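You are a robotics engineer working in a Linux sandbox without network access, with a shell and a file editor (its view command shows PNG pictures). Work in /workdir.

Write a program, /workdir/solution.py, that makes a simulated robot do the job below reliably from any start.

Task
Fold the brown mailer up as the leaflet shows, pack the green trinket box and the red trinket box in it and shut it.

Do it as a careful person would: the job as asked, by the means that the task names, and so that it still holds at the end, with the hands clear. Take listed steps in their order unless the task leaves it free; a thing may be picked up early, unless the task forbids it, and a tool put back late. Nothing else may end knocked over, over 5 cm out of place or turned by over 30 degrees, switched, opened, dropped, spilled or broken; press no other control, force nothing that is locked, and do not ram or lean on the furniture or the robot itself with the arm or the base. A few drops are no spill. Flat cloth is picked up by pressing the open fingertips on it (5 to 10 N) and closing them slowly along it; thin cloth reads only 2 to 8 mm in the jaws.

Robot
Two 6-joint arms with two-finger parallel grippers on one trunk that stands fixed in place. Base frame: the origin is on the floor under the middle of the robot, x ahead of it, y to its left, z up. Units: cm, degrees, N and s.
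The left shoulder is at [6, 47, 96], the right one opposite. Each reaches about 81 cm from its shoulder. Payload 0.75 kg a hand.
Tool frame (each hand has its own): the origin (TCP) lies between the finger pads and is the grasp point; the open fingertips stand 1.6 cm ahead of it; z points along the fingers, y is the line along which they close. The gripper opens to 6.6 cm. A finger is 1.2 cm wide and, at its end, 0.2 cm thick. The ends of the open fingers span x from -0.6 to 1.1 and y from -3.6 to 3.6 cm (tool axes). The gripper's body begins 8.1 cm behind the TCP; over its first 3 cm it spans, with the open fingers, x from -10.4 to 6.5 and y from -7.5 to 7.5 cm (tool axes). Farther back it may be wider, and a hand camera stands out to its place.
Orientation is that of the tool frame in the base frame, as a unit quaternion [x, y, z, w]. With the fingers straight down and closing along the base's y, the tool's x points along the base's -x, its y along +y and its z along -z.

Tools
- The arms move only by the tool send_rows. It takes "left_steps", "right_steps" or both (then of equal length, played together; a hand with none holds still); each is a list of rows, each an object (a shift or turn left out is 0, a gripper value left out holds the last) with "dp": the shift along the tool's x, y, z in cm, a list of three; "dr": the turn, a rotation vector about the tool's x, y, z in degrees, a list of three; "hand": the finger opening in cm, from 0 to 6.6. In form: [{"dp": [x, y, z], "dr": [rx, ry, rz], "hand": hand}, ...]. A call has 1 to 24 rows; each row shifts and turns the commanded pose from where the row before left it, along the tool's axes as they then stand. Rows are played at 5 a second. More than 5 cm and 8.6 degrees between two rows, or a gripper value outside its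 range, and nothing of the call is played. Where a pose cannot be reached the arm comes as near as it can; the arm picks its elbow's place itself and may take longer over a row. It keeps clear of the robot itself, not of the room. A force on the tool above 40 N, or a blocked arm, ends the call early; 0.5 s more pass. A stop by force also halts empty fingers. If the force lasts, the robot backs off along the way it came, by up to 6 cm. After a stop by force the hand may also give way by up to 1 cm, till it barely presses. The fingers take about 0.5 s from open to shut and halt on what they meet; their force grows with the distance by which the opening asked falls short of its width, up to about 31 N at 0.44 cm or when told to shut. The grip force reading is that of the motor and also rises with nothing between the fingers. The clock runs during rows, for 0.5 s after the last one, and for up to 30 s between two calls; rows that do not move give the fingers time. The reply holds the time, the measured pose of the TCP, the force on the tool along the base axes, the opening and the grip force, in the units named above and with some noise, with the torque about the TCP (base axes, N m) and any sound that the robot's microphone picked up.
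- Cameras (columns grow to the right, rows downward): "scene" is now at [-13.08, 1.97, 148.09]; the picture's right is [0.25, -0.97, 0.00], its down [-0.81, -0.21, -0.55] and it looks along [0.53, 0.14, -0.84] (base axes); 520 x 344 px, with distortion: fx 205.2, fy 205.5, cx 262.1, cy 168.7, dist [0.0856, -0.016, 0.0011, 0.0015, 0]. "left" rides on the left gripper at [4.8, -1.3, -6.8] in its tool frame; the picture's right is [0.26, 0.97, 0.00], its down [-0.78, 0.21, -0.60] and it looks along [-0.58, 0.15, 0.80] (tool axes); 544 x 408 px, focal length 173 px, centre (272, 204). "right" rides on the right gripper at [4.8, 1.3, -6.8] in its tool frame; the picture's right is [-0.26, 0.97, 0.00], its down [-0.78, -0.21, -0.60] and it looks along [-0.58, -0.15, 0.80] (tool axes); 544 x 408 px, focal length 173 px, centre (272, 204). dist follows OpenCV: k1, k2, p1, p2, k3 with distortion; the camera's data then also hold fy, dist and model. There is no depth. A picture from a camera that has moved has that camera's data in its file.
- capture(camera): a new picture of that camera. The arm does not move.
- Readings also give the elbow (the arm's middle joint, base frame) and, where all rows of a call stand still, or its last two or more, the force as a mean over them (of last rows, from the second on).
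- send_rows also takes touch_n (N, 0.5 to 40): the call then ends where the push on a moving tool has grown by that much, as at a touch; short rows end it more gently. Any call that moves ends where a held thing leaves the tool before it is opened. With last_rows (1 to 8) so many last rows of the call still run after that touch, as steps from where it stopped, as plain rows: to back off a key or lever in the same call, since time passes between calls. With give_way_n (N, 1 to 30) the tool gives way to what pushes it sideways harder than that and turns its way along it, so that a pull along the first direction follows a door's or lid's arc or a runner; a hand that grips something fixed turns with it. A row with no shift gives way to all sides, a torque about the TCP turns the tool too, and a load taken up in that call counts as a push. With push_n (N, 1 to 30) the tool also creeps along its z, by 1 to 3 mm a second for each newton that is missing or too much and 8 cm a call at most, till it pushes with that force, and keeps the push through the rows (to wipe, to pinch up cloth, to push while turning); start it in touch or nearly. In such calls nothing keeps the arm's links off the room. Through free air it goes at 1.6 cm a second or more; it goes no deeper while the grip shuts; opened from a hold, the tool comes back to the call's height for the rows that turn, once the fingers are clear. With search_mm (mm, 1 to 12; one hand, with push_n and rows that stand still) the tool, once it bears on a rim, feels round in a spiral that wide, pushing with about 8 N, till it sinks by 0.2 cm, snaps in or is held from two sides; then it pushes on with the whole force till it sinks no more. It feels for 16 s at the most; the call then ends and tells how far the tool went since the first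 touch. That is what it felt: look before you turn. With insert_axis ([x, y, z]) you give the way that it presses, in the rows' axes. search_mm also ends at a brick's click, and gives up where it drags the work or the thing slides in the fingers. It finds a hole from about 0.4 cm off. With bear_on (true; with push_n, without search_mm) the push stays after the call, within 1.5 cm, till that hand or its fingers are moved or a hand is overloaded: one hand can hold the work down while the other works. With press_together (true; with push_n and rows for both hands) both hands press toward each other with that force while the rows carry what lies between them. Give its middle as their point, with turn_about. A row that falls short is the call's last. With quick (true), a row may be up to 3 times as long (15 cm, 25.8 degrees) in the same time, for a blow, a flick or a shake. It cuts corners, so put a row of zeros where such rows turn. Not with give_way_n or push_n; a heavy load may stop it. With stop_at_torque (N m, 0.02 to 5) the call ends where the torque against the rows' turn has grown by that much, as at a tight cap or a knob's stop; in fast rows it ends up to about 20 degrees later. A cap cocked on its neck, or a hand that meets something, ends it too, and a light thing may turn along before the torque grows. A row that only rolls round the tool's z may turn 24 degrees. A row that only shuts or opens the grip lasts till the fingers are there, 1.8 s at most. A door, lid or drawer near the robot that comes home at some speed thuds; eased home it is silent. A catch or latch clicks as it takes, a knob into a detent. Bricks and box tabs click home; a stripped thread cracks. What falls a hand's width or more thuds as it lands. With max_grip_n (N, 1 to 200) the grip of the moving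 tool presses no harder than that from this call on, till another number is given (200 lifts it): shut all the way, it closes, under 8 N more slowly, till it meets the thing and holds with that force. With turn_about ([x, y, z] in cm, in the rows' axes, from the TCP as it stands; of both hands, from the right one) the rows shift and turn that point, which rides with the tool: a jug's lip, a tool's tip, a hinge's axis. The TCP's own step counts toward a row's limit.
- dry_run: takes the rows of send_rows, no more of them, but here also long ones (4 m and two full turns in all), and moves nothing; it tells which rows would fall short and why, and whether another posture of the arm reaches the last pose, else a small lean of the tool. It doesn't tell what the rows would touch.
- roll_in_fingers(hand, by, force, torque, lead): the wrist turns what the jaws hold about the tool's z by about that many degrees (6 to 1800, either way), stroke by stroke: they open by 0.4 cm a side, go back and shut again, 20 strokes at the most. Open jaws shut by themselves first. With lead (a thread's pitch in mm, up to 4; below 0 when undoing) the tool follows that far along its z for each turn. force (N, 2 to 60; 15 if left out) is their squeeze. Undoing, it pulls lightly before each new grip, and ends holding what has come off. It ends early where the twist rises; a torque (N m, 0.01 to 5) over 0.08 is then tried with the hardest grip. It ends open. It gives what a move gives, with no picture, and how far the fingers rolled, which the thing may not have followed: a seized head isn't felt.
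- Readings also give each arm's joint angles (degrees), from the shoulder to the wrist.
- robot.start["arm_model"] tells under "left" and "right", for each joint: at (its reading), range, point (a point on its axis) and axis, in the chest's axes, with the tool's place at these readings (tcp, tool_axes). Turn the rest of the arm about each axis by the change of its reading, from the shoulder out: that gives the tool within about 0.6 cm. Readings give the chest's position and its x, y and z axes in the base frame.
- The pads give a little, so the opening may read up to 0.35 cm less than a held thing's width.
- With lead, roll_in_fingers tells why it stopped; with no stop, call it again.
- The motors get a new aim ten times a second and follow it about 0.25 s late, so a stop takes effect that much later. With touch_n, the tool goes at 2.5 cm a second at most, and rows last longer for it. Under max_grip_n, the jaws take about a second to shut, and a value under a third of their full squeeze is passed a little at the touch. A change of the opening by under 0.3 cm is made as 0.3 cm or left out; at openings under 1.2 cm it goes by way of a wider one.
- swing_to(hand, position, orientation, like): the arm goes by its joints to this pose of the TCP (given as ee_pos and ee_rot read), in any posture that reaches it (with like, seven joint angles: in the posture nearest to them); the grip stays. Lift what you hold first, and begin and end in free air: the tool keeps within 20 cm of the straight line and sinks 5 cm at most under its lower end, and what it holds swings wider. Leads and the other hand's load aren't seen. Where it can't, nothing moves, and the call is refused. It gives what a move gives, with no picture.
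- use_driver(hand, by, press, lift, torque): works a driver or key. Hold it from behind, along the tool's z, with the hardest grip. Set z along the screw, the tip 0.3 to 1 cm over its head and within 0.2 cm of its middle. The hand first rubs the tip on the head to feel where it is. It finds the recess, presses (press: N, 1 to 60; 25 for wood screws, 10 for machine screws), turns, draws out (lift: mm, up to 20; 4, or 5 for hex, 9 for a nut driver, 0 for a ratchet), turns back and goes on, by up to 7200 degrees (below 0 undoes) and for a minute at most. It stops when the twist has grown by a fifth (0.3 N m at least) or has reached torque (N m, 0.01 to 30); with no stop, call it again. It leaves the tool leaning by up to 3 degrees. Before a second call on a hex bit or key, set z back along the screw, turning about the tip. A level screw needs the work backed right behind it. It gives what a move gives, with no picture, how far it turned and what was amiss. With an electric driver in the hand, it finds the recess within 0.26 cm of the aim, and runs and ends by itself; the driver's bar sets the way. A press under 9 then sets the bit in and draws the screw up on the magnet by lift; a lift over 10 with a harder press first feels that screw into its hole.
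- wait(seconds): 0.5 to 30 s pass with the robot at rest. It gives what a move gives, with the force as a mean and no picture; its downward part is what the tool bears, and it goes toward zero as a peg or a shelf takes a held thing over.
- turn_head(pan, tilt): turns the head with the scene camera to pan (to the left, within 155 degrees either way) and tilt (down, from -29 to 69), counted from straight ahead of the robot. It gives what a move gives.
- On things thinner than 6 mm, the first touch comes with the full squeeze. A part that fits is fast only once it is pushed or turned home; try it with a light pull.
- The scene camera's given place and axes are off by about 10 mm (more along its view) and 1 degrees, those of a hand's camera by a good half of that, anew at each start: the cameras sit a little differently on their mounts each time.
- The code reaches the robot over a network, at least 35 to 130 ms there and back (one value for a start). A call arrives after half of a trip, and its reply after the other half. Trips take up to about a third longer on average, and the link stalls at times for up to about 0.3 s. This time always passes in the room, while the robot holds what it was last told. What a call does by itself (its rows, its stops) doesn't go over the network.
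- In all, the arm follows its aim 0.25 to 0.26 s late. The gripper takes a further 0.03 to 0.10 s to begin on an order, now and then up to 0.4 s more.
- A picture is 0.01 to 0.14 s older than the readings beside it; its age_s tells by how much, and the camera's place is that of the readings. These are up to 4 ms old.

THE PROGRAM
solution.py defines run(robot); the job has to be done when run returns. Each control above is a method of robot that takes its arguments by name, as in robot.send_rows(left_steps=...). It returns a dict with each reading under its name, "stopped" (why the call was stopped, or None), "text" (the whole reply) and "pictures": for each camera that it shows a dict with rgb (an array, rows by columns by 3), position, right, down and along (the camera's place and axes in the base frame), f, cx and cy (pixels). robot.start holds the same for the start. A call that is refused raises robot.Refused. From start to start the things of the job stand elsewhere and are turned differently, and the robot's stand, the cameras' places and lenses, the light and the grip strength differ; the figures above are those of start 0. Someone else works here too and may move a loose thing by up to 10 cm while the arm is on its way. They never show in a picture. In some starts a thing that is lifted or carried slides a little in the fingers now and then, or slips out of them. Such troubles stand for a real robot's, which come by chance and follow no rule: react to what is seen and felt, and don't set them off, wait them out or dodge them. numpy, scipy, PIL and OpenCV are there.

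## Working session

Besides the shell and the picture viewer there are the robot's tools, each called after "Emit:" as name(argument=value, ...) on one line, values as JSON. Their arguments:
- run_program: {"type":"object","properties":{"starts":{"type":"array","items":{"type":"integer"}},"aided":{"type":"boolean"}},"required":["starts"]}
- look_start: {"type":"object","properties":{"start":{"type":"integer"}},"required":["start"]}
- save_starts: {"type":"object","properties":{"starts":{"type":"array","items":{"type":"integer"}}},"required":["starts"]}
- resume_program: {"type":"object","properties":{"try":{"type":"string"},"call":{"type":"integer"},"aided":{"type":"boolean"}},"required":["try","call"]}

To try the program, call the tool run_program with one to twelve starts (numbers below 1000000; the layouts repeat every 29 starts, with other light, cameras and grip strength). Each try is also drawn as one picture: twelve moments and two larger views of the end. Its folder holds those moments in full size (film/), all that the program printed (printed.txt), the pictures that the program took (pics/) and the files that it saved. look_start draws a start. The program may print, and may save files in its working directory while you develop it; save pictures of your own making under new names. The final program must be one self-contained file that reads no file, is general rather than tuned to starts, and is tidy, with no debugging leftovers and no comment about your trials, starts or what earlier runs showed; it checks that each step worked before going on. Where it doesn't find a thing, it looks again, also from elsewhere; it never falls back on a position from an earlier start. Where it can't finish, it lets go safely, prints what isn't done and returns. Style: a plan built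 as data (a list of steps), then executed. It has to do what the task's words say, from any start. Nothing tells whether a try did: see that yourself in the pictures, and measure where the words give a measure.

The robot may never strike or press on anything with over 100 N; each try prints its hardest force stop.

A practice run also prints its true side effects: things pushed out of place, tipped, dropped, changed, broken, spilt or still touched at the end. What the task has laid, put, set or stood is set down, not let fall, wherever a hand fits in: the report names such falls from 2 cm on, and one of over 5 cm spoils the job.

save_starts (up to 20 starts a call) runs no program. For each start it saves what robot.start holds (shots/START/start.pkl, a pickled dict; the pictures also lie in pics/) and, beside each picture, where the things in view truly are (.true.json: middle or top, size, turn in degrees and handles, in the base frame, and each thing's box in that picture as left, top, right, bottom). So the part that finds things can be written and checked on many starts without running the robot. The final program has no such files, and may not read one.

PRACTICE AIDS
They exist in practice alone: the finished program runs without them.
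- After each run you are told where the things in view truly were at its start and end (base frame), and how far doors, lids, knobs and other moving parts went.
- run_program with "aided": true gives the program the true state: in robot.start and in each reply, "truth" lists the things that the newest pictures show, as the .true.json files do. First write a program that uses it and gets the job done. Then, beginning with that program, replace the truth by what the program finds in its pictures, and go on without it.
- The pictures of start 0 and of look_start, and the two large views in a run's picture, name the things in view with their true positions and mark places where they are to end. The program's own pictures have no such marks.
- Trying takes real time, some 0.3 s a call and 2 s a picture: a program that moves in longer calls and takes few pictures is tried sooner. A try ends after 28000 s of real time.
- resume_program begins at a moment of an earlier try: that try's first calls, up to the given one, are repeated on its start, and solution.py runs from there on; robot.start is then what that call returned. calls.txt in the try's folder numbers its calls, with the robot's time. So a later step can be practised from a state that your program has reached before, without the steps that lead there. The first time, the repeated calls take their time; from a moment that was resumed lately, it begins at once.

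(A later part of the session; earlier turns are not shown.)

```bash
cd /workdir/dev; cat plan.py scene.py fold.py push.py
```

```text
LIMITS = np.array([[-170, 170], [-100, 68], [10, 170], [-168, 168], [12, 122], [-168, 168]])
def _skin():
    g = np.mgrid[-20:20:0.9, -11:27:0.9].reshape(2, -1).T; k = LABELS[((g[:, 1] + 13) * 20).astype(int), ((g[:, 0] + 21) * 20).astype(int)]
    half = len(RIM) // 2
    return np.vstack([np.c_[g, 0 * k][k >= 0], RIM[:half] * [1, 1, 0]]), np.r_[k[k >= 0], RIM_OWNER[:half]]
SKIN, SKIN_OWNER = _skin()
def skin(m):
    R, t = m.frames()[:2]; return np.einsum('nij,nj->ni', R[SKIN_OWNER], SKIN) + t[SKIN_OWNER]
BODY = np.array([[-0.5, 0, -10.35, 1.8, 7.5, 1.1], [-5.3, 0, -13.1, 5.9, 2.3, 2.2], [3.4, 0, -9.9, 2.6, 2.4, 1.0], [-1, 0, -20, 3.4, 3.8, 5.0]])
BODY_POINTS = np.vstack([b[:3] + b[3:] * np.stack(np.meshgrid(*[np.linspace(-1, 1, int(h / 1.6) + 2) for h in b[3:]]), -1).reshape(-1, 3) for b in BODY])
@functools.lru_cache(None)
def finger_points(opening, step=0.25):
    s = np.r_[np.arange(-0.1, 3, step), np.arange(3, 7.6, 2 * step)]
    return np.vstack([np.c_[x, b * (opening / 2 + y), -s] for x in (np.minimum(0.5 + 0.26 * s, 2.2), -np.minimum(0.5 + 0.4 * s, 3.0)) for b in (1, -1) for y in (0.095 * s, np.minimum(0.22 + 0.43 * s, 2.5))])
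def hand_gaps(X, opening):
    """Distances of points (in the tool's axes, from between the fingertips) to the fingers and to the hand's body."""
    u, s, big = abs(X[:, 1]) - opening / 2, -X[:, 2], np.maximum; t = np.minimum(s, 6.3); x = abs(X[:, 0] + 0.07 * t) - 0.5 - 0.33 * t
    finger = big(big(big(0.095 * s - u, (u - 0.22 - 0.43 * s) * 0.92), big(u - 2.5, x * 0.95)), big(-0.1 - s, s - 9.3))
    return finger, functools.reduce(np.minimum, [box_gap(X - b[:3], b[3:]) for b in BODY])
def box_gap(X, half):
    d = abs(X) - half; return np.maximum(np.maximum(d[:, 0], d[:, 1]), d[:, 2])
def bulk(a, q, opening):
    """Points of the fingers, the hand's body and the forearm's middle line."""
    p, R, _, pt = chain(a.h, q + a.zero); p = p + R @ a.tip + a.base
    return p + finger_points(round(opening, 1), 0.5) @ R.T, p + BODY_POINTS @ R.T, pt[2] + (pt[3] - pt[2]) * np.linspace(0, 1, 13)[:, None], p, R
def sweep(a, poses):
    """The room that an arm takes up in several postures (joints, opening), thinned out."""
    parts = [bulk(a, q, o) for q, o in poses]; thin = lambda X, size: X[np.unique(np.round(X / size), axis=0, return_index=True)[1]]
    return thin(np.vstack([x for b in parts for x in b[:2]]), 1.2), thin(np.vstack([b[2] for b in parts]), 2.0)

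class World:
    """What the arms have to keep clear of: the mailer, and other things as boxes (centre, axes, half size)."""
    def __init__(s, m):
        s.m = m; s.things = {'platform': (np.array([0, 0, 74.0]), np.eye(3), np.array([18.8, 70, 9.3]))}
    def gaps(s, a, q, opening, cloud, touch, other):
        fingers, body, arm, p, R = bulk(a, q, opening)
        def near(X):
            X = (X - p) @ R; ok = box_gap(X - [-2, 0, -12], np.array([12.5, 11.5, 15])) < 0; return ok, hand_gaps(X[ok], opening)
        yield min(body[:, 2].min() - TABLE_Z - 1.2, 9 if 'table' in touch else fingers[:, 2].min() - TABLE_Z - 0.2)
        if other:
            f, b = near(other[0])[1]; yield min(b.min(initial=9) - 1.7, f.min(initial=9) - 1.0)
            yield min(np.min(hand_gaps((other[1] - p) @ R, opening)) - 6.0, cdist(np.vstack(other), arm[4::2]).min() - 6.0)
        ok, (f, b) = near(cloud[0]); allowed = np.array([n in touch for n in NAMES])
        yield min(b.min(initial=9) - 0.7, f[~allowed[cloud[1][ok]]].min(initial=9) - 0.4)
        if a.held: yield min(box_gap(((cloud[0] - p) @ R - a.held[0]) @ a.held[1], a.held[2]).min(), p[2] - TABLE_Z - 4.0) - 0.5
        for name, (c, A, half) in s.things.items():
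            yield min(box_gap((body - c) @ A, half).min() - 1.0, box_gap((arm - c) @ A, half).min() - 5.0,
                      9 if name in touch else box_gap((fingers - c) @ A, half).min() - 0.6)
    def room(s, a, q, opening, cloud, touch=(), other=None, least=-np.inf):
        """By how much the arm is clearer than it has to be. touch: what the fingers may meet."""
        room = 9.0
        for gap in s.gaps(a, q, opening, cloud, touch, other):
            room = min(room, gap)
            if room < least: break
        return room

class Mark:
    """A pose on a stroke, with the mailer's shape there and what the fingers may touch."""
    def __init__(s, p, R, opening, m, touch=(), load=None, alone=False):
        s.p, s.R, s.opening, s.m, s.touch, s.load, s.alone = p, R, opening, m, touch, np.zeros(3) if load is None else load, alone
    def __iter__(s): return iter((s.p, s.R, s.opening, s.load))
def cloud_of(m):
    if isinstance(m, tuple): return m
    key = (m.pos.tobytes(), m.R.tobytes(), m.ang.tobytes())
    if getattr(m, 'key', None) != key: m.key, m.cloud = key, (skin(m), SKIN_OWNER)
    return m.cloud
def joined(shapes):
    X, k = map(np.concatenate, zip(*map(cloud_of, shapes))); ix = np.unique(np.c_[np.round(X / 0.6), k], axis=0, return_index=True)[1]
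    return X[ix], k[ix]
def strain(q):
    """How awkward a posture is: stretched, near a joint's stop or near the wrist's dead point."""
    return (max(0, 45 - q[2]) / 20) ** 2 + (max(0, 30 - q[4]) / 14) ** 2 + (max(0, q[1] - 58) / 9) ** 2 + (max(0, abs(q[5]) - 130) / 50) ** 2 + (max(0, q[2] - 140) / 15) ** 2
def postures(a, marks):
    out = []
    for k in marks:
        q = a.solve(k.p, k.R)
        if q is None or (q < LIMITS[:, 0]).any() or (q > LIMITS[:, 1]).any() or (out and abs(q - out[-1]).max() > 100): return None
        out.append(q)
    return out
def tightness(gap): return 2.5 * max(0, 1 - gap) ** 2
def best_strokes(world, options, other=None, count=1, least=-0.25, limit=np.inf):
    """The cheapest clear strokes. options: (cost, arm, function that gives the marks or None[, the strain already counted])."""
    found = []
    for cost, a, make, *known in sorted(options, key=lambda o: o[0]):
        bar = found[count - 1][0] if len(found) >= count else limit
        if cost >= bar: break
        marks = make(); qs = marks and postures(a, marks)
        if not qs: continue
        cost += max(map(strain, qs)) - (known[0] if known else 0); gap = 1.0
        for k, q in list(zip(marks, qs))[::-1]:
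            if gap < least or cost + tightness(gap) >= bar: break
            gap = min(gap, world.room(a, q, k.opening, cloud_of(k.m), k.touch, None if k.alone else other, least))
        if gap >= least and cost + tightness(gap) < bar: found = sorted(found + [(cost + tightness(gap), a, marks, gap)], key=lambda o: o[0])
    return found
@functools.lru_cache(None)
def attitudes(leans=(0, 12, 24, 36, 48), turn=30):
    return [(lean, rot(lean * np.array([cosd(az), sind(az), 0])) @ np.diag([-1.0, 1, -1]) @ Rz(spin))
            for lean in leans for az in range(0, 360 if lean else 1, 30) for spin in range(0, 360, turn)]
def reach_cost(a, p, R):
    q = a.solve(p, R); return np.inf if q is None or (q < LIMITS[:, 0] - 6).any() or (q > LIMITS[:, 1] + 6).any() else strain(q)

def raised(a, q, height, radius=99.0):
    """The posture with the fingertips at least that high, and the wrist no farther out than radius."""
    p, R = a.pose(q); p = p + max(0, TABLE_Z + height - p[2]) * UP; w = p - R[:, 2] * (HAND + 1.5) - SH[a.h]
    r = math.hypot(*w[:2]); p[:2] -= w[:2] / r * max(0, r - min(radius, math.sqrt(max(58.5 ** 2 - w[2] ** 2, 100))))
    up = a.solve(p, R)
    return q if up is None or abs(up - q).max() > 110 or (up < LIMITS[:, 0] - 4).any() or (up > LIMITS[:, 1] + 3).any() else up
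def route(world, a, q1, opening, other):
    """Postures that lead from the arm's goal to q1 through free air."""
    cloud = cloud_of(world.m); q0 = a.goal; wide = max(opening, a.opening); best = (-np.inf, None)
    room = lambda q: min(world.room(a, q, o, cloud, (), other) for o in {round(opening, 1), round(a.opening, 1)})
    ends = [(a.pose(q)[0], room(q)) for q in (q0, q1)]
    for h0, h1, radius in [(0, 0, 99)] + [(h, k, r) for r in (99, 40, 28) for h, k in ((10, 10), (17, 17), (26, 0), (0, 26), (26, 26), (32, 32))]:
        via = [q0, raised(a, q0, h0), raised(a, q0, h0, radius), raised(a, q1, h1, radius), raised(a, q1, h1), q1]; worst = np.inf
        for u, v in zip(via, via[1:]):
            n = int(abs((v - u) * [1, 1, 0.9, 0.4, 0.45, 0.25]).max() / 1.6)
            for t in np.arange(1, n + 1) / max(n, 1):
                q = u + (v - u) * t; p = a.pose(q)[0]
                need = min([1.5] + [g - 0.3 + 0.2 * np.linalg.norm(p - e) for e, g in ends]); worst = min(worst, room(q) - need)
                if worst < best[0]: break
        if worst > best[0]: best = worst, [v for u, v in zip(via, via[1:]) if abs(v - u).max() > 0.01]
        if worst >= 0: break
    if best[0] < -1.4: raise Trouble('no free way for the %s arm' % a.h)
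    return best[1]
def travel(rig, world, a, q1, opening):
    b = rig.other(a); rows, q0 = [], a.goal; a.planted = False
    for q in route(world, a, q1, a.opening if opening is None else opening, sweep(b, [(b.q, b.opening)])):
        rows += [(v, None, np.zeros(3)) for v in rig.blend(a, q0, q)]; q0 = q
    rows += [(q1, None, np.zeros(3))]; rows[len(rows) // 2] = (rows[len(rows) // 2][0], opening, np.zeros(3))
    if not rig.play({a: rows}): raise Trouble('the %s arm was stopped on its way' % a.h)

def head_view(pic):
    v = View(pic, pic['position'], np.column_stack([pic['right'], pic['down'], pic['along']])); v.classify()
    v.info = np.diag(1 / np.repeat([1.2, 1.2], 3) ** 2)
    return v
def from_above(v, image, centre, yaw, half, cell=0.5, height=TABLE_Z):
    """The image laid out on a level plane, and the place of each of its cells."""
    u = np.arange(-half, half + 0.01, cell); X = np.r_[centre[:2], height] + np.dstack([*np.meshgrid(u, u), 0 * np.add.outer(u, u)]) @ Rz(yaw).T
    uv = v.project(X); seen = v.inside(uv, 0) & ((X - v.eye) @ v.axes[:, 2] > 1)
    return sample(image, uv) * (seen[..., None] if image.ndim == 3 else seen), X
def find_leaflet(v, near):
    """The leaflet's slanting board as a box, from where its white foot meets the green table."""
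    lum = v.img.mean(-1); green = v.kind[..., 2]; table = np.percentile(lum[green > 0.8], 75); c = chroma(v.rgb)
    white = ramp(lum / table, 0.95, 1.15) * ramp(c[..., 0], -0.2, -0.1) * ramp(c[..., 1], 0.25, 0.15); best = (0, None, None)
    for yaw in range(-85, -5, 2):
        (G, X), (W, _) = (from_above(v, im.astype(np.float32), near, yaw, 62) for im in (green, white))
        edge = np.roll(np.maximum(G, np.roll(G, 2, 0)), 1, 0) * np.roll(W, -1, 0)
        score = cv2.blur(edge, (84, 1)); d = X - np.r_[near[:2], TABLE_Z]; score *= (np.linalg.norm(d, axis=2) < 48) & (d @ Rz(yaw)[:, 1] > 5)
        k = np.unravel_index(score.argmax(), score.shape)
        if score[k] > best[0]: best = score[k], X[k], yaw
    if best[0] < 0.35: return None
    x, back, _ = Rz(best[2]).T; up = back * sind(30) + UP * cosd(30); n = np.cross(x, up); log('leaflet', best)
    return best[1] + up * 16 - n * 8, np.column_stack([x, up, n]), np.array([23.0, 16, 8])

TOP = TABLE_Z + THICK
def lowest(R, opening):
    """The fingers' lowest point, from between the fingertips."""
    P = finger_points(opening) @ R.T; return P[P[:, 2].argmin()]
def hold_options(a, m, cloud, spots):
    """The shut fingers bear on the floor, or on the top of a finished side wall."""
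    def make(p, R, touch):
        p = p - lowest(R, 0)[2] * UP
        return [Mark(p + 2.5 * UP - 0.5 * R[:, 2], R, 0, m), Mark(p, R, 0, cloud, touch)]
    for cost, x, y in spots:
        on_wall = abs(x) > 7.5; p = m.at('floor', x, y, 5.55 if on_wall else THICK / 2); touch = [n for n in NAMES if n[0] == 'lr'[x > 0] and n[1] != 'w'] if on_wall else ('floor', 'B', 'table')
        for lean, R in [(lean, m.R @ R) for lean, R in attitudes((0, 14, 28), 180)] if on_wall else attitudes((0, 14, 28, 42), 45):
            e = reach_cost(a, p, R)
            if e < 3: yield cost + (lean / (30 if on_wall else 45)) ** 2 + e, a, lambda p=p, R=R, touch=touch: make(p, R, touch), e
def wall_holds(a, m, cloud, spots):
    """The jaws take the front wall from above and press it down."""
    up = m.copy(F=max(m['F'], 87))
    def make(x, R): return [Mark(m.at('F', x, -9.0) - 4 * R[:, 2], R, 2.6, m), Mark(m.at('F', x, -9.0), R, 2.6, m, ('F',)), Mark(up.at('F', x, -9.0), R, 0.3, cloud, ('F',))]
    for cost, x in spots:
        for side in (0, 15, -15, 30, -30, 42, -42):
            for out in (0, 10):
                for flip in (1, -1): yield cost + (side / 40) ** 2 + out / 30, a, lambda x=x, R=m.R @ rot([out, 0, 0]) @ rot([0, side, 0]) @ frame(-UP, y=[0, flip, 0]): make(x, R)
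def holds_for(m, floor=(), wall=()):
    def options(b, marks):
        cloud = joined([k.m for k in marks]); return list(hold_options(b, m, cloud, floor)) + list(wall_holds(b, m, cloud, wall))
    return options
def plan_pair(rig, world, options, holders, what='', count=4, first=0):
    """A stroke for one hand and a place where the other one holds the mailer down meanwhile."""
    best, holds, options = None, {}, list(options)
    strokes = [x for arm in rig.arms for x in best_strokes(world, [o for o in options if o[1] is arm], count=count, limit=8)]
    for cost, a, marks, gap in sorted(strokes, key=lambda x: x[0]):
        if best and cost + 0.2 > best[0]: break
        if a not in holds: holds[a] = holders(rig.other(a), marks)
        hold = best_strokes(world, holds[a], sweep(a, [(a.solve(k.p, k.R), k.opening) for k in marks[first:]]), limit=best[0] - cost if best else 6)
        if hold: best = cost + hold[0][0], a, marks, hold[0][2], gap, hold[0][3]
    if best is None: raise Trouble('no room for both hands to ' + what)
    QUIET or log('plan', what, best[1].h, 'cost %.2f gaps %.2f %.2f' % (best[0], *best[4:]), 'z', best[2][1].R[:, 2] @ world.m.R, 'x', best[2][1].R[:, 0] @ world.m.R, 'hold', (best[3][-1].p - world.m.pos) @ world.m.R, best[3][-1].R[:, 2] @ world.m.R)
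    return (*best[1:4], best[0])
def plan_beside(rig, w, a, options, what):
    """The stroke for one hand while the other one stays where it is."""
    b = rig.other(a); found = best_strokes(w, [o for o in options if o[1] is a], sweep(b, [(b.q, b.opening)]), least=-0.9, limit=14)
    if not found: raise Trouble('no room to ' + what)
    QUIET or log('replan', what, 'cost %.2f gap %.2f' % (found[0][0], found[0][3]), 'z', found[0][2][1].R[:, 2] @ w.m.R)
    return found[0][2]
def go_to(rig, world, a, mark, tol=0.12):
    travel(rig, world, a, a.solve(mark.p, mark.R), mark.opening); rig.settle(a, tol)
def bear_down(rig, a, force):
    load = force
    for _ in range(3):
        rig.press(a, -load * UP)
        if abs(a.force[2] - force) < 3: break
        load = min(force + 10, load + 0.8 * (force - a.force[2]))
def hold_down(rig, world, a, marks, force):
    go_to(rig, world, a, marks[0], 0.2); p, R = marks[-1].p, marks[-1].R
    if len(marks) == 2:
        rig.move(a, [(p + 0.7 * UP, R)], speed=0.8); rig.move(a, [(p, R, None, -6 * UP)], speed=0.4); bear_down(rig, a, force)
    else:
        rig.move(a, [marks[1]], speed=1.2); rig.settle(a); rig.grip(a, 0, max_grip_n=200); rig.move(a, [(p, R, None, -6 * UP)], speed=0.4); bear_down(rig, a, force)
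def let_go(rig, a, marks):
    if len(marks) == 2: rig.move(a, [(marks[1].p + 0.2 * UP, marks[1].R), marks[0]], speed=1.0)
    else:
        k = marks[2]; rig.move(a, [(k.p, k.R)], speed=0.8); rig.grip(a, marks[1].opening); rig.move(a, [(k.p - 4 * k.R[:, 2], k.R)], speed=1.2)

def straighten(rig, w):
    a, marks = choose(w, [o for a in rig.arms for o in wall_holds(a, w.m, cloud_of(w.m), [(0.1 * abs(x), x) for x in (-2.2, 2.2, -4.2, 4.2)])], 'straighten'); make_room(rig, w, a, marks)
    hold_down(rig, w, a, marks, 10); let_go(rig, a, marks); look(rig, w, a)

def hook_axes(d, forward, side, flip):
    """Tool axes for a finger whose inner face pushes along d."""
    e = np.cross(UP, d); return rot(side * d) @ rot(-forward * e) @ frame(-UP, y=d * flip)
def hook_point(R, d, opening):
    """The lowest point on the inner edge of that finger's tip, from between the fingertips."""
    y = -np.sign(R[:, 1] @ d) * opening / 2; P = np.array([[x, y, 0.1] for x in (-0.5, 0.5)]) @ R.T
    return np.r_[P.mean(0)[:2], lowest(R, opening)[2]]
WORLD = []; QUIET = []

CREASE = {'F': 16.1, 'B': 16.1, 'L': 14.4, 'T': 13.4, 'e': 4.8, 'o': 11.3, 't': 10.7, 'i': 10.7, 'w': 10.1}
def set_by(angle): return max(0.0, 0.58 * (angle - 13))
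def moment(name, angle, rest):
    """What it takes (N cm) to bend a crease to that angle from where it rests."""
    peak = 15 + max(rest, 0) / 0.58
    return CREASE[name[-1]] * (1.4 + 0.002 * angle) * min(1.0, max(0.0, angle - rest) / (peak - rest))
def bearing(s, panel, x, y, R, opening=0.0, finger=0):
    """Where the hand is when a finger bears on the panel's outer face at (x, y), and the way it pushes."""
    A, t = (v[IDX[panel]] for v in s.frames()[:2]); p = A @ [x, y, 0] + t - R[:, 1] * finger * opening / 2
    P = finger_points(round(opening, 1)); P = (p + P[P[:, 1] * finger >= 0] @ R.T - t) @ A
    u = np.clip((P[:, :2] + [21, 13]) * 20, 0, 839).astype(int); on = LABELS[u[:, 1], u[:, 0]] == IDX[panel]
    return p - A[:, 2] * (P[on, 2].max(initial=0) + THICK / 2), A[:, 2]
def braced(b, load): return [(b.goal, None, np.r_[-0.6 * load[:2], b.load[2]])]
def brace(rig, b, load): rig.play({b: braced(b, load)})
def between(a, marks):
    """Steps through the marks, with the jaws moving a little at a time."""
    steps = []
    for k in marks:
        p, R, opening, load = steps[-1] if steps else (*a.pose(a.goal), a.opening, wrench(a.load)); turn = rv(k.R @ R.T)
        n = 0 if k.opening is None else math.ceil(abs(k.opening - opening) / 0.6 - 0.3)
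        steps += [(p + (k.p - p) * t, rot(turn * t) @ R, opening + (k.opening - opening) * t, load + (wrench(k.load) - load) * t) for t in np.arange(1, n) / max(n, 1)]
        steps.append((k.p, k.R, k.opening, wrench(k.load)))
    return steps
def stretched(rows, n): return [rows[((i + 1) * len(rows) - 1) // n] for i in range(n)]
def follow(rig, a, marks, each=1, speed=0.8, most=10.0, extra=None, holder=None, beside=None, **options):
    """Go through the marks; where the hand lags, it pushes harder, by up to most newtons. The holder leans against the push."""
    extra = np.zeros(3) if extra is None else extra; a.planted = False
    for i in range(0, len(marks), each):
        part = marks[i:i + each]; plans = {a: rig.rows(a, between(a, [Mark(k.p, k.R, k.opening, k.m, load=wrench(k.load) + wrench(extra)) for k in part]), speed)}
        if beside: plans[holder] = stretched(rig.rows(holder, beside[i:i + each], speed / 3), len(plans[a]))
        elif holder: plans[holder] = [braced(holder, load)[0] for _, _, load in plans[a]]
        rig.play(plans, **options); trace(rig, a, 'follow x[%s]' % fmt(extra @ WORLD[0].m.R, 0), True)
        J = jacobian(a.h, a.q)[:3] * 180 / math.pi; soft = J @ (J.T / np.degrees(STIFF)[:, None]) / 100
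        extra = extra + 0.6 * np.linalg.solve(soft + 0.05 * np.eye(3), part[-1].p - a.pose()[0]); extra *= min(1, most / (np.linalg.norm(extra) + 1e-9))
    return extra
def withdraw(rig, a, *shifts, opening=None):
    p, R = a.pose(); a.goal = a.q.copy(); rig.move(a, [(p, R, opening)] + [(p + s, R) for s in shifts], speed=1.5)

def carry(rig, w, pos, yaw):
    """Slide the mailer to another place by its front wall."""
    m = w.m; turn = yaw - m.yaw; shapes = [Mailer(m.pos + (np.r_[pos, m.pos[2]] - m.pos) * t, Rz(turn * t) @ m.R, m.ang) for t in np.linspace(0, 1, 5)]
    def make(x, side, flip):
        A = lambda s: s.frames()[0][IDX['F']]; R = lambda s: A(s) @ rot([0, 0, side]) @ frame([0, 1, 0], y=[0, 0, flip]); at = lambda s: s.at('F', x, -9.0)
        return [Mark(at(m) - 4.5 * R(m)[:, 2], R(m), 3.0, m)] + [Mark(at(s), R(s), 3.0, s, ('F',)) for s in shapes]
    a, marks = choose(w, [(abs(x) / 10 + (side / 30) ** 2, a, lambda x=x, side=side, flip=flip: make(x, side, flip))
                          for a in rig.arms for x in (-2.4, 2.4, -5, 5) for side in (0, 20, -20, 35, -35) for flip in (1, -1)], 'carry'); make_room(rig, w, a, marks)
    go_to(rig, w, a, marks[0]); rig.move(a, [marks[1]], speed=1.2); rig.settle(a); rig.grip(a, 0, max_grip_n=200); trace(rig, a, 'grip')
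    rig.move(a, [(k.p + 0.15 * UP, k.R) for k in marks[2:]], speed=1.2, turn=3); rig.move(a, [(marks[-1].p, marks[-1].R)]); rig.settle(a); rig.grip(a, 3.0)
    rig.move(a, [(marks[-1].p - 5 * marks[-1].R[:, 2], marks[-1].R)], speed=1.5); look(rig, w, a)

def ear_options(rig, m, ear, top):
    """The shut fingers take an ear round by its outer face."""
    sx = -1 if ear[0] == 'l' else 1; sy = -1 if ear[1] == 'f' else 1; rest = m[ear]; angles = np.linspace(rest, top, math.ceil((top - rest) / 18) + 1)
    wall = lambda t: {'F': 86} if sy < 0 else {'B': m['B'] + (min(m['B'], 18) - m['B']) * ramp(t, 100, 175)}
    shapes = [m.copy(**{ear: t}, **wall(t)) for t in angles]; normals = [s.frames()[0][IDX[ear]][:, 2] for s in shapes]; spot = (sx * 11.7, -8.1) if sy < 0 else (sx * 11.9, 9.2)
    def make(R):
        marks = []
        for t, s in zip(angles, shapes):
            p, push = bearing(s, ear, *spot, R); marks.append(Mark(p, R, 0, s, (ear, PANELS[ear][0]) if t > 150 else (ear,), push * moment(ear, t, rest) / 3.7))
        start = marks[0].p - 0.7 * normals[0]
        return [Mark(start - 4 * R[:, 2], R, 0, m), Mark(start, R, 0, m)] + marks
    for lean, R in attitudes((0, 14, 28, 42, 54, 64), 30):
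        away = max(-R[:, 2] @ n for n in normals)
        for a in rig.arms if away < 0.45 else ():
            e = max(reach_cost(a, s.at(ear, *spot), R) for s in (shapes[0], shapes[-1]))
            if e < 3: yield (lean / 70) ** 2 + 3 * max(0, away) ** 2 + e, a, lambda R=R: make(R), e
def plan_ear(rig, w, ear, top=174):
    m = w.m; sx = -1 if ear[0] == 'l' else 1
    return plan_pair(rig, w, ear_options(rig, m, ear, top), holds_for(m, [(0.08 * abs(x - 1), -sx * x, y) for x in (-1, 2, 5) for y in (-2, 1)] * (ear[1] == 'b'), [(0.1 * x, -sx * x) for x in (2.2, 4.2, 6)] * (ear[1] == 'f')), 'fold ' + ear)
def fold_ear(rig, w, ear, top=174):
    a, marks, hold, _ = plan_ear(rig, w, ear, top); b = rig.other(a); make_room(rig, w, b, hold); hold_down(rig, w, b, hold, 22)
    trace(rig, b, 'hold'); go_to(rig, w, a, marks[0]); rig.move(a, [marks[1]], speed=1.5); follow(rig, a, marks[2:], most=5, holder=b)
    back = [k for k in marks[-2:1:-1] if k.m[ear] > set_by(top) - 25]
    follow(rig, a, [Mark(k.p, k.R, 0, k.m, (), k.load * ramp(-i, 1 - len(back), 1)) for i, k in enumerate(back)], each=9, speed=1.5, holder=b)
    withdraw(rig, a, -5 * marks[0].R[:, 2]); let_go(rig, b, hold); look(rig, w, a)
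```

```bash
cd /workdir/dev; cat wall.py lift.py pack.py lid.py
```

```text
def curled(m, side, outer, rolled):
    top = min(max(m[side + 't'], 0.5 * rolled if rolled < 28 else 0.8 * rolled - 8), 95)
    return m.copy(**{side + 'o': outer, side + 't': top, side + 'i': rolled - top}, **{side + e: max(m[side + e], outer) for e in ('fe', 'be')})
def side_force(m, s, side, point):
    """The force at a point of the inner wall that holds the side flap in the shape s."""
    _, _, axes, pivots = s.frames(); names = [side + n for n in 'oti']; arms = np.array([np.cross(axes[IDX[n]], point - pivots[IDX[n]]) for n in names])
    need = np.array([moment(n, s[n], m[n]) for n in names]); return np.linalg.solve(arms.T @ arms + 1.0 * np.eye(3), arms.T @ need)
def back_options(a, m, ear, leans=(0,)):
    """The jaws take a back ear as a handle, swing the back wall up by it and press the ear down on the floor."""
    sx = -1 if ear[0] == 'l' else 1; rest = m['B']; angles = np.linspace(rest, 92, math.ceil((92 - rest) / 13) + 1); touch = (ear, 'floor', ear[0] + 'o', 'table')
    def make(first, last, out, flip):
        marks = []
        for t in angles:
            s = m.copy(B=t, **{ear: 90}); p = s.at(ear, sx * 11.2, 7.5); _, y, z = (p - s.at('B', 0, 5.65)) @ m.R; need = moment('B', t, rest)
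            lean = last + (first - last) * (92 - t) / 92; R = m.R @ rot([0, sx * out * ramp(t, 40, 92), 0]) @ rot([lean, 0, 0]) @ frame(-UP, y=[flip, 0, 0])
            push = np.clip((need + 18 * y) / z, 0, 8); down = 18 if push else 24 if t > 91 else need / -y
            marks.append(Mark(p, R, 0.3, s, touch, m.R @ [0, -push, -down], t < 91))
        k = marks[0]; at = m.at(ear, sx * 11.2, 7.5)
        return [Mark(at - 3.5 * k.R[:, 2], k.R, 3.5, m, alone=True), Mark(at, k.R, 3.5, m, touch, alone=True)] + marks
    for first in (-30, -15):
        for last in (5, 12, 20, 28):
            for out in leans:
                for flip in (1, -1): yield ((last - 20) / 30) ** 2 + 0.01 * (first + 30) + (out / 20) ** 2, a, lambda x=(first, last, out, flip): make(*x)
def take_back(rig, w, a, marks):
    go_to(rig, w, a, marks[0]); rig.move(a, [marks[1]], speed=1.2); rig.settle(a); rig.grip(a, 0, max_grip_n=200); trace(rig, a, 'grip', True)
    for k in marks[2:]: k.opening = None
    follow(rig, a, marks[2:], most=6); bear_down(rig, a, 24)
def leave_back(rig, w, a, marks):
    back = [k for k in marks[2:] if k.m['B'] > 42][::-1]; rig.move(a, [(k.p, k.R, None, k.load * ramp(k.m['B'], 45, 100)) for k in back[1:]], speed=1.2)
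    withdraw(rig, a, opening=3.0); rig.grip(a, 3.0); withdraw(rig, a, -4 * a.pose()[1][:, 2])
def raise_back(rig, w):
    a, marks = choose(w, [o for a in rig.arms for ear in ('lbe', 'rbe') for o in back_options(a, w.m, ear)], 'raise B'); make_room(rig, w, a, marks)
    take_back(rig, w, a, marks); leave_back(rig, w, a, marks); look(rig, w, a)

def roll_options(rig, m, side):
    """One fingertip rolls the inner wall over the ears while the other finger backs the outer wall."""
    sx = -1 if side == 'l' else 1; d = -sx * m.R[:, 0]; inner = side + 'i'; touch = (side + 'o', side + 't', inner, side + 'fe', side + 'be'); o0, u0 = m[side + 'o'], m[side + 't'] + m[inner]
    def make(out, forward, y, flip):
        marks = []
        for outer, rolled, lean in ((o0, u0, out), (0.6 * o0 + 28, 0.6 * u0 + 22, out), (72, 55, out), (84, 68, out), (92, 80, out), (92, 90, out), (92, 102, out), (92, 116, 0.75 * out), (91, 134, 9), (90, 150, 4), (90, 180, 2)):
            s = curled(m, side, outer, max(rolled, u0)); R = m.R @ rot([0, sx * lean, 0]) @ rot([forward, 0, 0]) @ frame(-UP, y=[flip, 0, 0]); finger = np.sign(R[:, 1] @ d)
            p = bearing(s, inner, sx * 17.9, y, R, 0.0, finger)[0]; back = s.at(side + 'o', sx * 12.5, 0, -THICK / 2)
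            o = min(6.5, (p - back) @ d / cosd(lean)); o = o if rolled > 75 and p[2] - o * sind(lean) < TABLE_Z + 4.95 else 5.5; off = R[:, 1] * finger * o / 2
            marks.append(Mark(p - off, R, max(o, 1.2), s, touch, wrench(side_force(m, s, side, p) * ramp(rolled, 180, 135) + 3 * d * (o != 5.5) * ramp(rolled, 180, 135), off)))
        k = marks[0]; away = m.frames()[0][IDX[inner]][:, 2] * [1, 1, 0] + 0.3 * d
        return [Mark(k.p - away - 3.5 * k.R[:, 2], k.R, k.opening, m), Mark(k.p - away, k.R, k.opening, m)] + marks
    for a in rig.arms:
        for out in (19, 24):
            for forward in (0, 8, 16, 24, 32):
                for y in (0.0, -1.5):
                    for flip in (1, -1): yield (forward / 28) ** 2 - 0.1 * y + (24 - out) / 15, a, lambda x=(out, forward, y, flip): make(*x)
def plan_roll(rig, w, side):
    m = w.m; far = 'l' if side == 'r' else 'r'; sx = -1 if side == 'l' else 1
    if m[far + 'i'] > 80: return plan_pair(rig, w, roll_options(rig, m, side), holds_for(m, [(0.1 * abs(y), -sx * 7.9, y) for y in (0, -2)]), 'roll ' + side)
    up = m.copy(B=92, **{far + 'be': 90})
    return plan_pair(rig, w, roll_options(rig, up, side), lambda b, marks: list(back_options(b, m, far + 'be')), 'roll ' + side)
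def squeeze_home(rig, a, mark, axis):
    """The jaws squeeze the double wall while the hand rocks, so that the tabs creep over the floor into their slots."""
    rig.press(a, 0 * UP, 0, max_grip_n=200); trace(rig, a, 'squeeze', True); p = np.r_[mark.p[:2], a.pose()[0][2]]
    for swing in (9, 9, 13):
        for lean in (swing, -2):
            rig.move(a, [(p, rot(lean * axis) @ mark.R, None, -3 * UP)], turn=2.5); trace(rig, a, 'rock %d' % lean, True)
        if a.opening < 1.05: break
def roll_side(rig, w, side):
    a, marks, hold, _ = plan_roll(rig, w, side); b = rig.other(a); by_ear = len(hold) > 3; make_room(rig, w, b, hold); sx = -1 if side == 'l' else 1
    if by_ear:
        take_back(rig, w, b, hold); home = b.pose(); turn = rot(-9 * w.m.R[:, 0]); rig.move(b, [(home[0] + (turn - np.eye(3)) @ w.m.R @ [0, -3.2, 1.5], turn @ home[1], None, -7 * UP)], speed=0.3)
    else: hold_down(rig, w, b, hold, 18)
    truth_update(rig, w); marks = plan_beside(rig, w, a, roll_options(rig, w.m.copy(B=max(w.m['B'], 87)), side), 'roll')
    trace(rig, b, 'hold'); go_to(rig, w, a, marks[0]); rig.move(a, [marks[1]], speed=1.5); checkpoint(rig, w.m, 'held')
    extra = follow(rig, a, marks[2:6], each=1, most=3, holder=b, max_grip_n=200)
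    follow(rig, a, marks[6:-1], each=1, most=5, extra=extra, holder=b); squeeze_home(rig, a, marks[-1], sx * w.m.R[:, 1])
    withdraw(rig, a, opening=3.2); rig.grip(a, 3.2); trace(rig, a, 'open', True); withdraw(rig, a, -6.5 * a.pose()[1][:, 2])
    if by_ear: withdraw(rig, b, opening=2.5); rig.grip(b, 2.5); withdraw(rig, b, -6 * b.pose()[1][:, 2])
    else: let_go(rig, b, hold)
    look(rig, w, a)
def seat(rig, w, side):
    """The shut fingers press the top of a rolled wall down till its tabs click."""
    m = w.m; sx = -1 if side == 'l' else 1
    a, marks = choose(w, [o for a in rig.arms for o in hold_options(a, m, cloud_of(m), [(0, sx * 7.8, 0)])], 'seat'); make_room(rig, w, a, marks)
    hold_down(rig, w, a, marks, 18); trace(rig, a, 'seat', True); let_go(rig, a, marks); look(rig, w, a)

EDGES = {'F': (5.65, 5.32, (-2.6, 2.6, -5.0), 10), 'be': (8.0, 5.35, (7.9,), 6), 'i': (14.3, 5.27, (0.0,), 7)}
def inward(m, name): return m.R[:, 1] if name == 'F' else m.R[:, 0] * (1 if name[0] == 'l' else -1)
def bending_force(m, s, names, point):
    """The force at a point that holds these creases in the shape s."""
    _, _, axes, pivots = s.frames(); arms = np.array([np.cross(axes[IDX[n]], point - pivots[IDX[n]]) for n in names])
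    need = np.array([moment(n, s[n], m[n]) for n in names]); return np.linalg.solve(arms.T @ arms + 1.0 * np.eye(3), arms.T @ need)
def lift_options(rig, m, name, top):
    """The inner face of a finger takes a flap by its edge and carries it round to the angle top."""
    crease, reach, spots, squeeze = EDGES[name if name == 'F' else name[1:]]; sx = -1 if name[0] == 'l' else 1; side = name[0]
    d = inward(m, name); spot = lambda r, y: (y, -crease - r) if name == 'F' else (sx * (crease + r), y); flat = lying(m, name)
    if name[-1] == 'i':
        hinges = side + 'o', side + 't', name; steps = (2, 3), (5, 8), (9, 13), (14, 21), (20, 30), (27, 36), (35, 41), (46, 46), (58, 51), (70, 56), (82, 62)
        shapes = [curled(m, side, o, max(u, m[name] + m[side + 't'])) for o, u in steps if m[side + 'o'] < o <= (35 if flat else top)]
    else:
        hinges = name,; angles = (5, 11, 18, 27, 38) if flat else [t for t in (20, 30, 42, 55, 70, 85, 100, 115, 130, 143, 155) if t < top - 4] + [top]
        shapes = [m.copy(**{name: t}) for t in angles if t > m[name] + 2]
    def make(R, y):
        finger = -np.sign(R[:, 1] @ d); edge = m.at(name, *spot(reach, y), -THICK / 2); lap = 0 if flat else min(1.3, edge[2] - TABLE_Z - 0.15)
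        grab = lambda s: s.at(name, *spot(reach, y), -THICK / 2) + lap * R[:, 2] / -R[2, 2] + 0.095 * lap * d
        start = grab(m) - 0.5 * d - hook_point(R, d, 6.0 if flat else 3.6); start[2] += (TABLE_Z - edge[2]) * flat; touch = (*hinges, 'table')
        marks = [Mark(start - 0.3 * d - 2.5 * R[:, 2], R, 6.0 if flat else 3.6, m), Mark(start, R, 6.0 if flat else 3.6, m, touch)]; off = hook_point(R, d, 3.6)
        for s in shapes:
            slope = sum(s[n] for n in hinges); radius = reach - lap - (1.7 - lap) * ramp(slope, 75, 115); along = unit(s.at(name, *spot(0, y)) - s.at(name, *spot(1, y)))
            p = bearing(s, name, *spot(radius, y), R, 3.6, finger)[0] if slope > 68 and not flat else grab(s) - off
            force = bending_force(m, s, hinges, s.at(name, *spot(reach if slope < 68 else radius, y)))
            marks.append(Mark(p, R, 3.6, s, touch, wrench(force + along * max(0, squeeze - force @ d) * (ramp(slope, 75, 30) if flat else ramp(slope, 70, 10)), off)))
        return marks
    for k, y in enumerate(spots):
        for a in rig.arms:
            for lean in (0, 5, -5, 10, -10) if flat else (0, 10, -10, 20, -20):
                for flip in (1, -1): yield 0.2 * k + (lean / (8 if flat else 20)) ** 2, a, lambda R=hook_axes(d, 5.5 if flat else 12, lean, flip), y=y: make(R, y)
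def lying(m, name):
    crease, reach = EDGES[name if name == 'F' else name[1:]][:2]
    return m.at(name, *((3, -crease - reach) if name == 'F' else ((crease + reach) * (-1 if name[0] == 'l' else 1), 7.9 * (name[-1] == 'e'))))[2] < TABLE_Z + 1.1
def plan_lift(rig, w, name, top):
    m = w.m; sx = -1 if name[0] == 'l' else 1
    if name == 'F': holds = holds_for(m, [(0.05 * abs(x - 3) + 0.1 * abs(y), x, y) for x in (1, 4, 6.5) for y in (-1, 1.5)])
    elif name[-1] == 'e': holds = holds_for(m, [(0.05 * x + 0.1 * (8 - y), -sx * x, y) for x in (1, 4, 6.5) for y in (8, 4)])
    elif m['lr'[sx < 0] + 'i'] > 80: holds = holds_for(m, [(0.1 * abs(y), -sx * 7.9, y) for y in (0, -2)] + [(0.3, -sx * x, -0.5) for x in (0, 3)])
    else: holds = holds_for(m, [(0.1 * (x + 3), -sx * x, y) for x in (-1, 1, 3) for y in (-1.5, 0.5)], [(0.6 + 0.1 * x, -sx * x) for x in (2.2, 4)])
    return plan_pair(rig, w, lift_options(rig, m, name, top), holds, 'lift ' + name)
def pry(rig, a, b, marks, d, squeeze):
    """The gripper's own force limit keeps the finger against the card's edge while the arm lifts it."""
    k = marks[1]; rig.move(a, [(k.p + 0.6 * UP, k.R)], speed=1.0); rig.settle(a); rig.move(a, [(k.p - 0.35 * UP, k.R, None, -UP)], speed=0.3); trace(rig, a, 'land')
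    rise = min(0.2, (a.pose()[0] - k.p) @ UP) * UP; rig.press(a, 0 * UP, 0, max_grip_n=1.5); brace(rig, b, squeeze * d)
    rig.press(a, squeeze * d, 0, max_grip_n=squeeze / 2); trace(rig, a, 'squeeze'); shift = rise + ((a.pose()[0] - k.p) @ d + 0.7) * d
    for k in marks[2:]:
        if a.opening < 1.6: break
        rig.move(a, [(k.p + shift, k.R, None, k.load)], speed=0.4); trace(rig, a, 'pry', True)
    brace(rig, b, 0 * d); withdraw(rig, a, -0.8 * d, -0.8 * d + 3 * UP, opening=5.0)
def lift(rig, w, name, top):
    m = w.m; a, marks, hold, _ = plan_lift(rig, w, name, top); b = rig.other(a); make_room(rig, w, b, hold); d = inward(m, name)
    hold_down(rig, w, b, hold, 22); trace(rig, b, 'hold'); go_to(rig, w, a, marks[0])
    if lying(m, name): pry(rig, a, b, marks, d, EDGES[name if name == 'F' else name[1:]][3])
    else:
        rig.move(a, [marks[1]], speed=1.0); rig.settle(a); k = marks[1]; first = Mark(k.p + 0.55 * d, k.R, k.opening, m, (), marks[2].load * [1, 1, 0, 0, 0, 0])
        follow(rig, a, [first] + marks[2:], most=5, holder=b)
        back = [k for k in marks[-2:1:-1] if k.m[name[0] + 'o' if name[-1] == 'i' else name] > set_by(top) - 14]
        follow(rig, a, [Mark(k.p, k.R, k.opening, k.m, (), k.load * ramp(-i, 1 - len(back), 1)) for i, k in enumerate(back)], each=9, speed=1.5, holder=b)
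        withdraw(rig, a, -1.0 * d, -1.0 * d + 5 * UP)
    let_go(rig, b, hold); look(rig, w, a)

def grasp_axes(yaw, side, forward, flip):
    return Rz(yaw) @ rot([0, side, 0]) @ rot([forward, 0, 0]) @ frame(-UP, y=[flip, 0, 0])
def pack_options(rig, w, name, slot):
    """Take a trinket box across its short side and stand it on the mailer's floor, at x = slot."""
    m = w.m; centre, axes, half = w.things[name]; yaw = math.degrees(math.atan2(axes[1, 0], axes[0, 0])); others = [n for n in ('green', 'red') if n in w.things]
    def make(heading, side, forward, flip, twist):
        R = grasp_axes(heading, side, forward, flip); ahead = 0.025 * forward; p = centre + Rz(heading)[:, 1] * ahead + (half[2] - 1.25) * UP
        S = grasp_axes(m.yaw + twist, 0, forward, flip); to = m.at('floor', slot, 0.4, THICK / 2 + 2 * half[2] - 1.25) + Rz(m.yaw + twist)[:, 1] * ahead
        return [Mark(p - 1.0 * R[:, 2] + 2.5 * UP, R, 6.6, m), Mark(p, R, 6.6, m, (name, 'board')), Mark(p + 5 * UP, R, 4.4, m, (name,)),
                Mark(to + 7.5 * UP - 1.5 * m.R[:, 1], S, 4.4, m), Mark(to + 4 * UP - 0.4 * m.R[:, 1], S, 4.4, m, ('li', 'ri', 'lt', 'rt')), Mark(to, S, 5.2, m, ('floor', 'li', 'ri', 'lt', 'rt', *others))]
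    for a in rig.arms:
        for skew in (0, 12, -12, 22, -22):
            for side in (0, 7, -7, 13, -13):
                for forward in (0, 10, 20, 28, 35):
                    for turn in (0, 180):
                        for flip in (1, -1):
                            cost = (skew / 20) ** 2 + (side / 11) ** 2 + (forward / 35) ** 2
                            if reach_cost(a, centre, grasp_axes(yaw + turn + skew, side, forward, flip)) < 3:
                                yield cost, a, lambda x=(yaw + turn + skew, side, forward, flip, 0): make(*x)
def pack(rig, w, name, slot):
    a, marks = choose(w, pack_options(rig, w, name, slot), 'pack ' + name); make_room(rig, w, a, marks); centre, axes, half = w.things[name]
    go_to(rig, w, a, marks[0]); rig.move(a, [marks[1]], speed=1.0); rig.settle(a, 0.2, 2); rig.grip(a, 0, max_grip_n=18); trace(rig, a, 'grip', True)
    del w.things[name]; k = marks[1]; rig.move(a, [(marks[2].p, marks[2].R)], speed=1.2); trace(rig, a, 'up', True)
    S = marks[-1].R; a.held = S.T @ (w.m.at('floor', slot, 0.4, THICK / 2 + half[2]) - marks[-1].p), S.T @ w.m.R, half
    travel(rig, w, a, a.solve(marks[3].p, S), None); rig.settle(a); a.held = None; trace(rig, a, 'over', True); rig.view(a, tag='t')
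    rig.move(a, [(marks[4].p, S), (marks[5].p + 0.7 * UP, S)], speed=1.0); rig.settle(a); rig.move(a, [(marks[5].p, S, None, -3 * UP)], speed=0.3); trace(rig, a, 'down', True)
    withdraw(rig, a, opening=5.2); rig.grip(a, 5.2); trace(rig, a, 'open', True); rig.move(a, [(k.p, S) for k in marks[4:2:-1]], speed=1.5); look(rig, w, a); true_things(w)
    log({n: (fmt((c - w.m.pos) @ w.m.R), round(math.degrees(math.atan2(A[1, 0], A[0, 0])) - w.m.yaw)) for n, (c, A, _) in w.things.items() if n in ('green', 'red')})

def wing_options(rig, m, wing, top):
    """The shut fingers take a wing round by its outer face, leaning away from it."""
    sx = -1 if wing[0] == 'l' else 1; rest = m[wing]; angles = np.linspace(rest, top, math.ceil((top - rest) / 18) + 1); shapes = [m.copy(**{wing: t}) for t in angles]
    normals = [s.frames()[0][IDX[wing]][:, 2] for s in shapes]; spot = sx * 10.6, 18.9
    def make(base, follow):
        marks = []
        for t, s, n in zip(angles, shapes, normals):
            R = rot(follow * ramp(t, 0, 170) * np.cross(n, UP)) @ base; p, push = bearing(s, wing, *spot, R)
            marks.append(Mark(p, R, 0, s, (wing, 'L') if t > 150 else (wing,), push * moment(wing, t, rest) / 3.4))
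        k = marks[0]; start = k.p - 0.8 * normals[0]
        return [Mark(start - 3.5 * k.R[:, 2], k.R, 0, m), Mark(start, k.R, 0, m)] + marks
    for lean, R in attitudes((0, 14, 28, 42), 30):
        for a in rig.arms if max(-R[:, 2] @ n for n in normals) < 0.45 else ():
            e = max(reach_cost(a, s.at(wing, *spot), R) for s in (shapes[0], shapes[-1]))
            for follow in (18, 32) if e < 3 else (): yield (lean / 60) ** 2 + follow / 100 + e, a, lambda x=(R, follow): make(*x), e
def lid_holds(a, m, cloud, spots):
    """The jaws reach over the tuck flap, take the upright lid and press it down."""
    A = m.frames()[0][IDX['L']]
    def make(x, R):
        p = m.at('L', x, 20.6); return [Mark(p - 7.5 * R[:, 2], R, 2.6, m, alone=True), Mark(p, R, 2.6, m, ('L', 'T'), alone=True), Mark(p, R, 0.3, cloud, ('L', 'T'))]
    for cost, x in spots:
        for side in (0, 15, -15, 28, -28):
            for flip in (1, -1): yield cost + (side / 40) ** 2, a, lambda x=x, R=A @ rot([0, 0, side]) @ frame([0, -1, 0], y=[0, 0, flip]): make(x, R)
def fold_wing(rig, w, wing, top=172):
    m = w.m; sx = -1 if wing[0] == 'l' else 1
    a, marks, hold, _ = plan_pair(rig, w, wing_options(rig, m, wing, top), lambda b, marks: list(lid_holds(b, m, joined([k.m for k in marks]), [(0.08 * x, -sx * x) for x in (0, 2, 4)])), 'fold ' + wing)
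    b = rig.other(a); make_room(rig, w, b, hold); hold_down(rig, w, b, hold, 12); trace(rig, b, 'hold', True); truth_update(rig, w, False)
    marks = plan_beside(rig, w, a, wing_options(rig, w.m, wing, top), 'fold ' + wing)
    go_to(rig, w, a, marks[0]); rig.move(a, [marks[1]], speed=1.5); follow(rig, a, marks[2:], most=5, holder=b); trace(rig, b, 'hold')
    back = [k for k in marks[-2:1:-1] if k.m[wing] > set_by(top) - 25]
    follow(rig, a, [Mark(k.p, k.R, 0, k.m, (), k.load * ramp(-i, 1 - len(back), 1)) for i, k in enumerate(back)], each=9, speed=1.5, holder=b)
    withdraw(rig, a, -5 * a.pose()[1][:, 2]); withdraw(rig, b, opening=2.6); rig.grip(b, 2.6); withdraw(rig, b, -8 * b.pose()[1][:, 2]); look(rig, w, a)

def tuck_options(rig, m, top=84):
    """The jaws take the tuck flap of the upright lid and bend it forward."""
    shapes = [m.copy(T=t, L=m['L'] - 3 * ramp(t, 0, 40)) for t in np.linspace(m['T'], top, 7)]
    def make(x, side, flip):
        marks = []
        for s in shapes:
            R = s.frames()[0][IDX['T']] @ rot([0, 0, side]) @ frame([0, -1, 0], y=[0, 0, flip]); p = s.at('T', x, 23.9); need = moment('T', s['T'], m['T'])
            force = -6 * UP + m.R[:, 1] * 0.07 * need; twist = need - np.cross(p - s.at('T', x, 21.91), force) @ m.R[:, 0]
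            marks.append(Mark(p, R, 0.3, s, ('T',), wrench(force, moment=twist * m.R[:, 0])))
        k = marks[0]; return [Mark(k.p - 5 * k.R[:, 2], k.R, 2.6, m), Mark(k.p, k.R, 2.6, m, ('T',))] + marks
    for a in rig.arms:
        for x in (0, 3, -3):
            for side in (0, 20, -20, 35, -35, 50, -50):
                for flip in (1, -1): yield 0.1 * abs(x) + (side / 50) ** 2, a, lambda v=(x, side, flip): make(*v)
def fold_tuck(rig, w):
    a, marks = choose(w, tuck_options(rig, w.m), 'fold T'); make_room(rig, w, a, marks)
    go_to(rig, w, a, marks[0]); rig.move(a, [marks[1]], speed=1.2); rig.settle(a); rig.grip(a, 0, max_grip_n=200); trace(rig, a, 'grip', True)
    for k in marks[2:]: k.opening = None
    follow(rig, a, marks[2:], most=2); back = [k for k in marks[-2:1:-1] if k.m['T'] > 35]
    rig.move(a, [(k.p, k.R, None, k.load * ramp(k.m['T'], 35, 90)) for k in back]); withdraw(rig, a, opening=2.6); rig.grip(a, 2.6); withdraw(rig, a, -5.5 * a.pose()[1][:, 2]); look(rig, w, a)

CLOSING = ((5, 48), (15, 54), (26, 52), (36, 52), (44, 66), (49, 80), (52, 93), (55, 104), (61, 111), (68, 112), (74, 111))
def closing_shapes(m): return [m] + [m.copy(L=max(l, m['L']), T=max(t, m['T'])) for l, t in CLOSING]
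def closing_forces(m, s, tip):
    """Forces of a finger on the tuck flap at tip and of one on the lid near its crease."""
    A, _, axes, pivots = s.frames(); share = ramp(s['T'], 52, 85) if s['L'] > 35 else 0; anchor = A[IDX['L']][:, 2] * (2 + 6 * share) * (s['L'] > 35)
    arms = np.array([np.cross(axes[IDX[n]], tip - pivots[IDX[n]]) for n in 'LT']); need = np.array([moment(n, s[n], m[n]) for n in 'LT']) - [1.8 * np.linalg.norm(anchor), 0]
    force = np.linalg.solve(arms.T @ arms + 0.3 * np.eye(3), arms.T @ need); along = A[IDX['L']][:, 1]
    return force, anchor + along * np.clip((force + anchor) @ m.R[:, 1] / max(0.3, sind(s['L'])), -0.4 * np.linalg.norm(anchor), 0.4 * np.linalg.norm(anchor))
def closing_options(rig, m):
    """One fingertip on the tuck flap steers both it and the lid till the flap is behind the front wall."""
    shapes = closing_shapes(m)
    def make(side, spin, first, last):
        marks = []
        for s in shapes:
            R = m.R @ rot([first + (last - first) * ramp(s['L'] + s['T'], 60, 170), 0, 0]) @ rot([0, side, 0]) @ frame(-UP, y=[1, 0, 0]) @ Rz(spin)
            p = bearing(s, 'T', 0, 24.8, R)[0]; marks.append(Mark(p, R, 0, s, ('T', 'F') if s['L'] > 65 else ('T',), closing_forces(m, s, p)[0]))
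        k = marks[0]; start = k.p - 0.7 * m.frames()[0][IDX['T']][:, 2]
        return [Mark(start - 3 * k.R[:, 2], k.R, 0, m), Mark(start, k.R, 0, m)] + marks
    for a in rig.arms:
        for side in (0, 15, -15, 28, -28, 40, -40):
            for spin in range(0, 360, 45):
                for first, last in ((0, 45), (0, 35), (10, 45)): yield (side / 45) ** 2 + (45 - last) / 30 + first / 30, a, lambda v=(side, spin, first, last): make(*v)
def anchor_options(b, m, marks):
    """The other hand's shut fingers bear on the lid near its crease, against that push."""
    later = [k for k in marks[2:] if k.m['L'] > 35]
    def make(x, R):
        out = [Mark(bearing(k.m, 'L', x, 12.75, R)[0], R, 0, k.m, ('L', 'B'), closing_forces(m, k.m, k.p)[1]) for k in later]; k = out[0]; start = k.p - 0.8 * k.m.frames()[0][IDX['L']][:, 2]
        return [Mark(start - 2.5 * R[:, 2], R, 0, k.m), Mark(start, R, 0, k.m)] + out
    for x in (0, 2, -2):
        for lean, R in attitudes((0, 14, 28, 42), 45):
            e = reach_cost(b, later[0].m.at('L', x, 12.75), R)
            if e < 3 and R[:, 2] @ m.R[:, 1] < 0.15: yield 0.15 * abs(x) + (lean / 45) ** 2 + e, b, lambda x=x, R=R: make(x, R), e
def shut_lid(rig, w):
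    m = w.m; a, marks, hold, _ = plan_pair(rig, w, closing_options(rig, m), lambda b, marks: list(anchor_options(b, m, marks)), 'shut the lid', first=6); b = rig.other(a); make_room(rig, w, a, marks)
    go_to(rig, w, a, marks[0]); rig.move(a, [marks[1]], speed=1.5); n = len(marks) - len(hold) + 2; extra = follow(rig, a, marks[2:n + 1], most=3)
    w.m = marks[n].m; go_to(rig, w, b, hold[0]); rig.move(b, [hold[1]], speed=1.5); rig.settle(b); rig.move(b, [hold[2]], speed=0.4); trace(rig, b, 'anchor', True); checkpoint(rig, m, 'anchor')
    follow(rig, a, marks[n + 1:], most=4, extra=extra, holder=b, beside=hold[3:]); trace(rig, b, 'anchor'); rig.view(a, tag='t'); checkpoint(rig, m, 'in')
    p, R = a.pose(); a.goal = a.q.copy(); away = -1.5 * m.R[:, 1] + 0.5 * UP
    rig.play({a: rig.rows(a, [(p + away, R), (p + away - 4 * R[:, 2], R)], 1.0), b: [(b.goal, None, -9 * UP)]}); trace(rig, a, 'away', True)
    s = m.copy(L=90, T=90); rig.move(b, [(bearing(s, 'L', 0, 12.75, hold[0].R)[0] * [0, 0, 1] + b.pose()[0] * [1, 1, 0], hold[0].R, None, -20 * UP)], speed=0.2); trace(rig, b, 'press', True)
    withdraw(rig, b, 4 * UP); look(rig, w, a)
```

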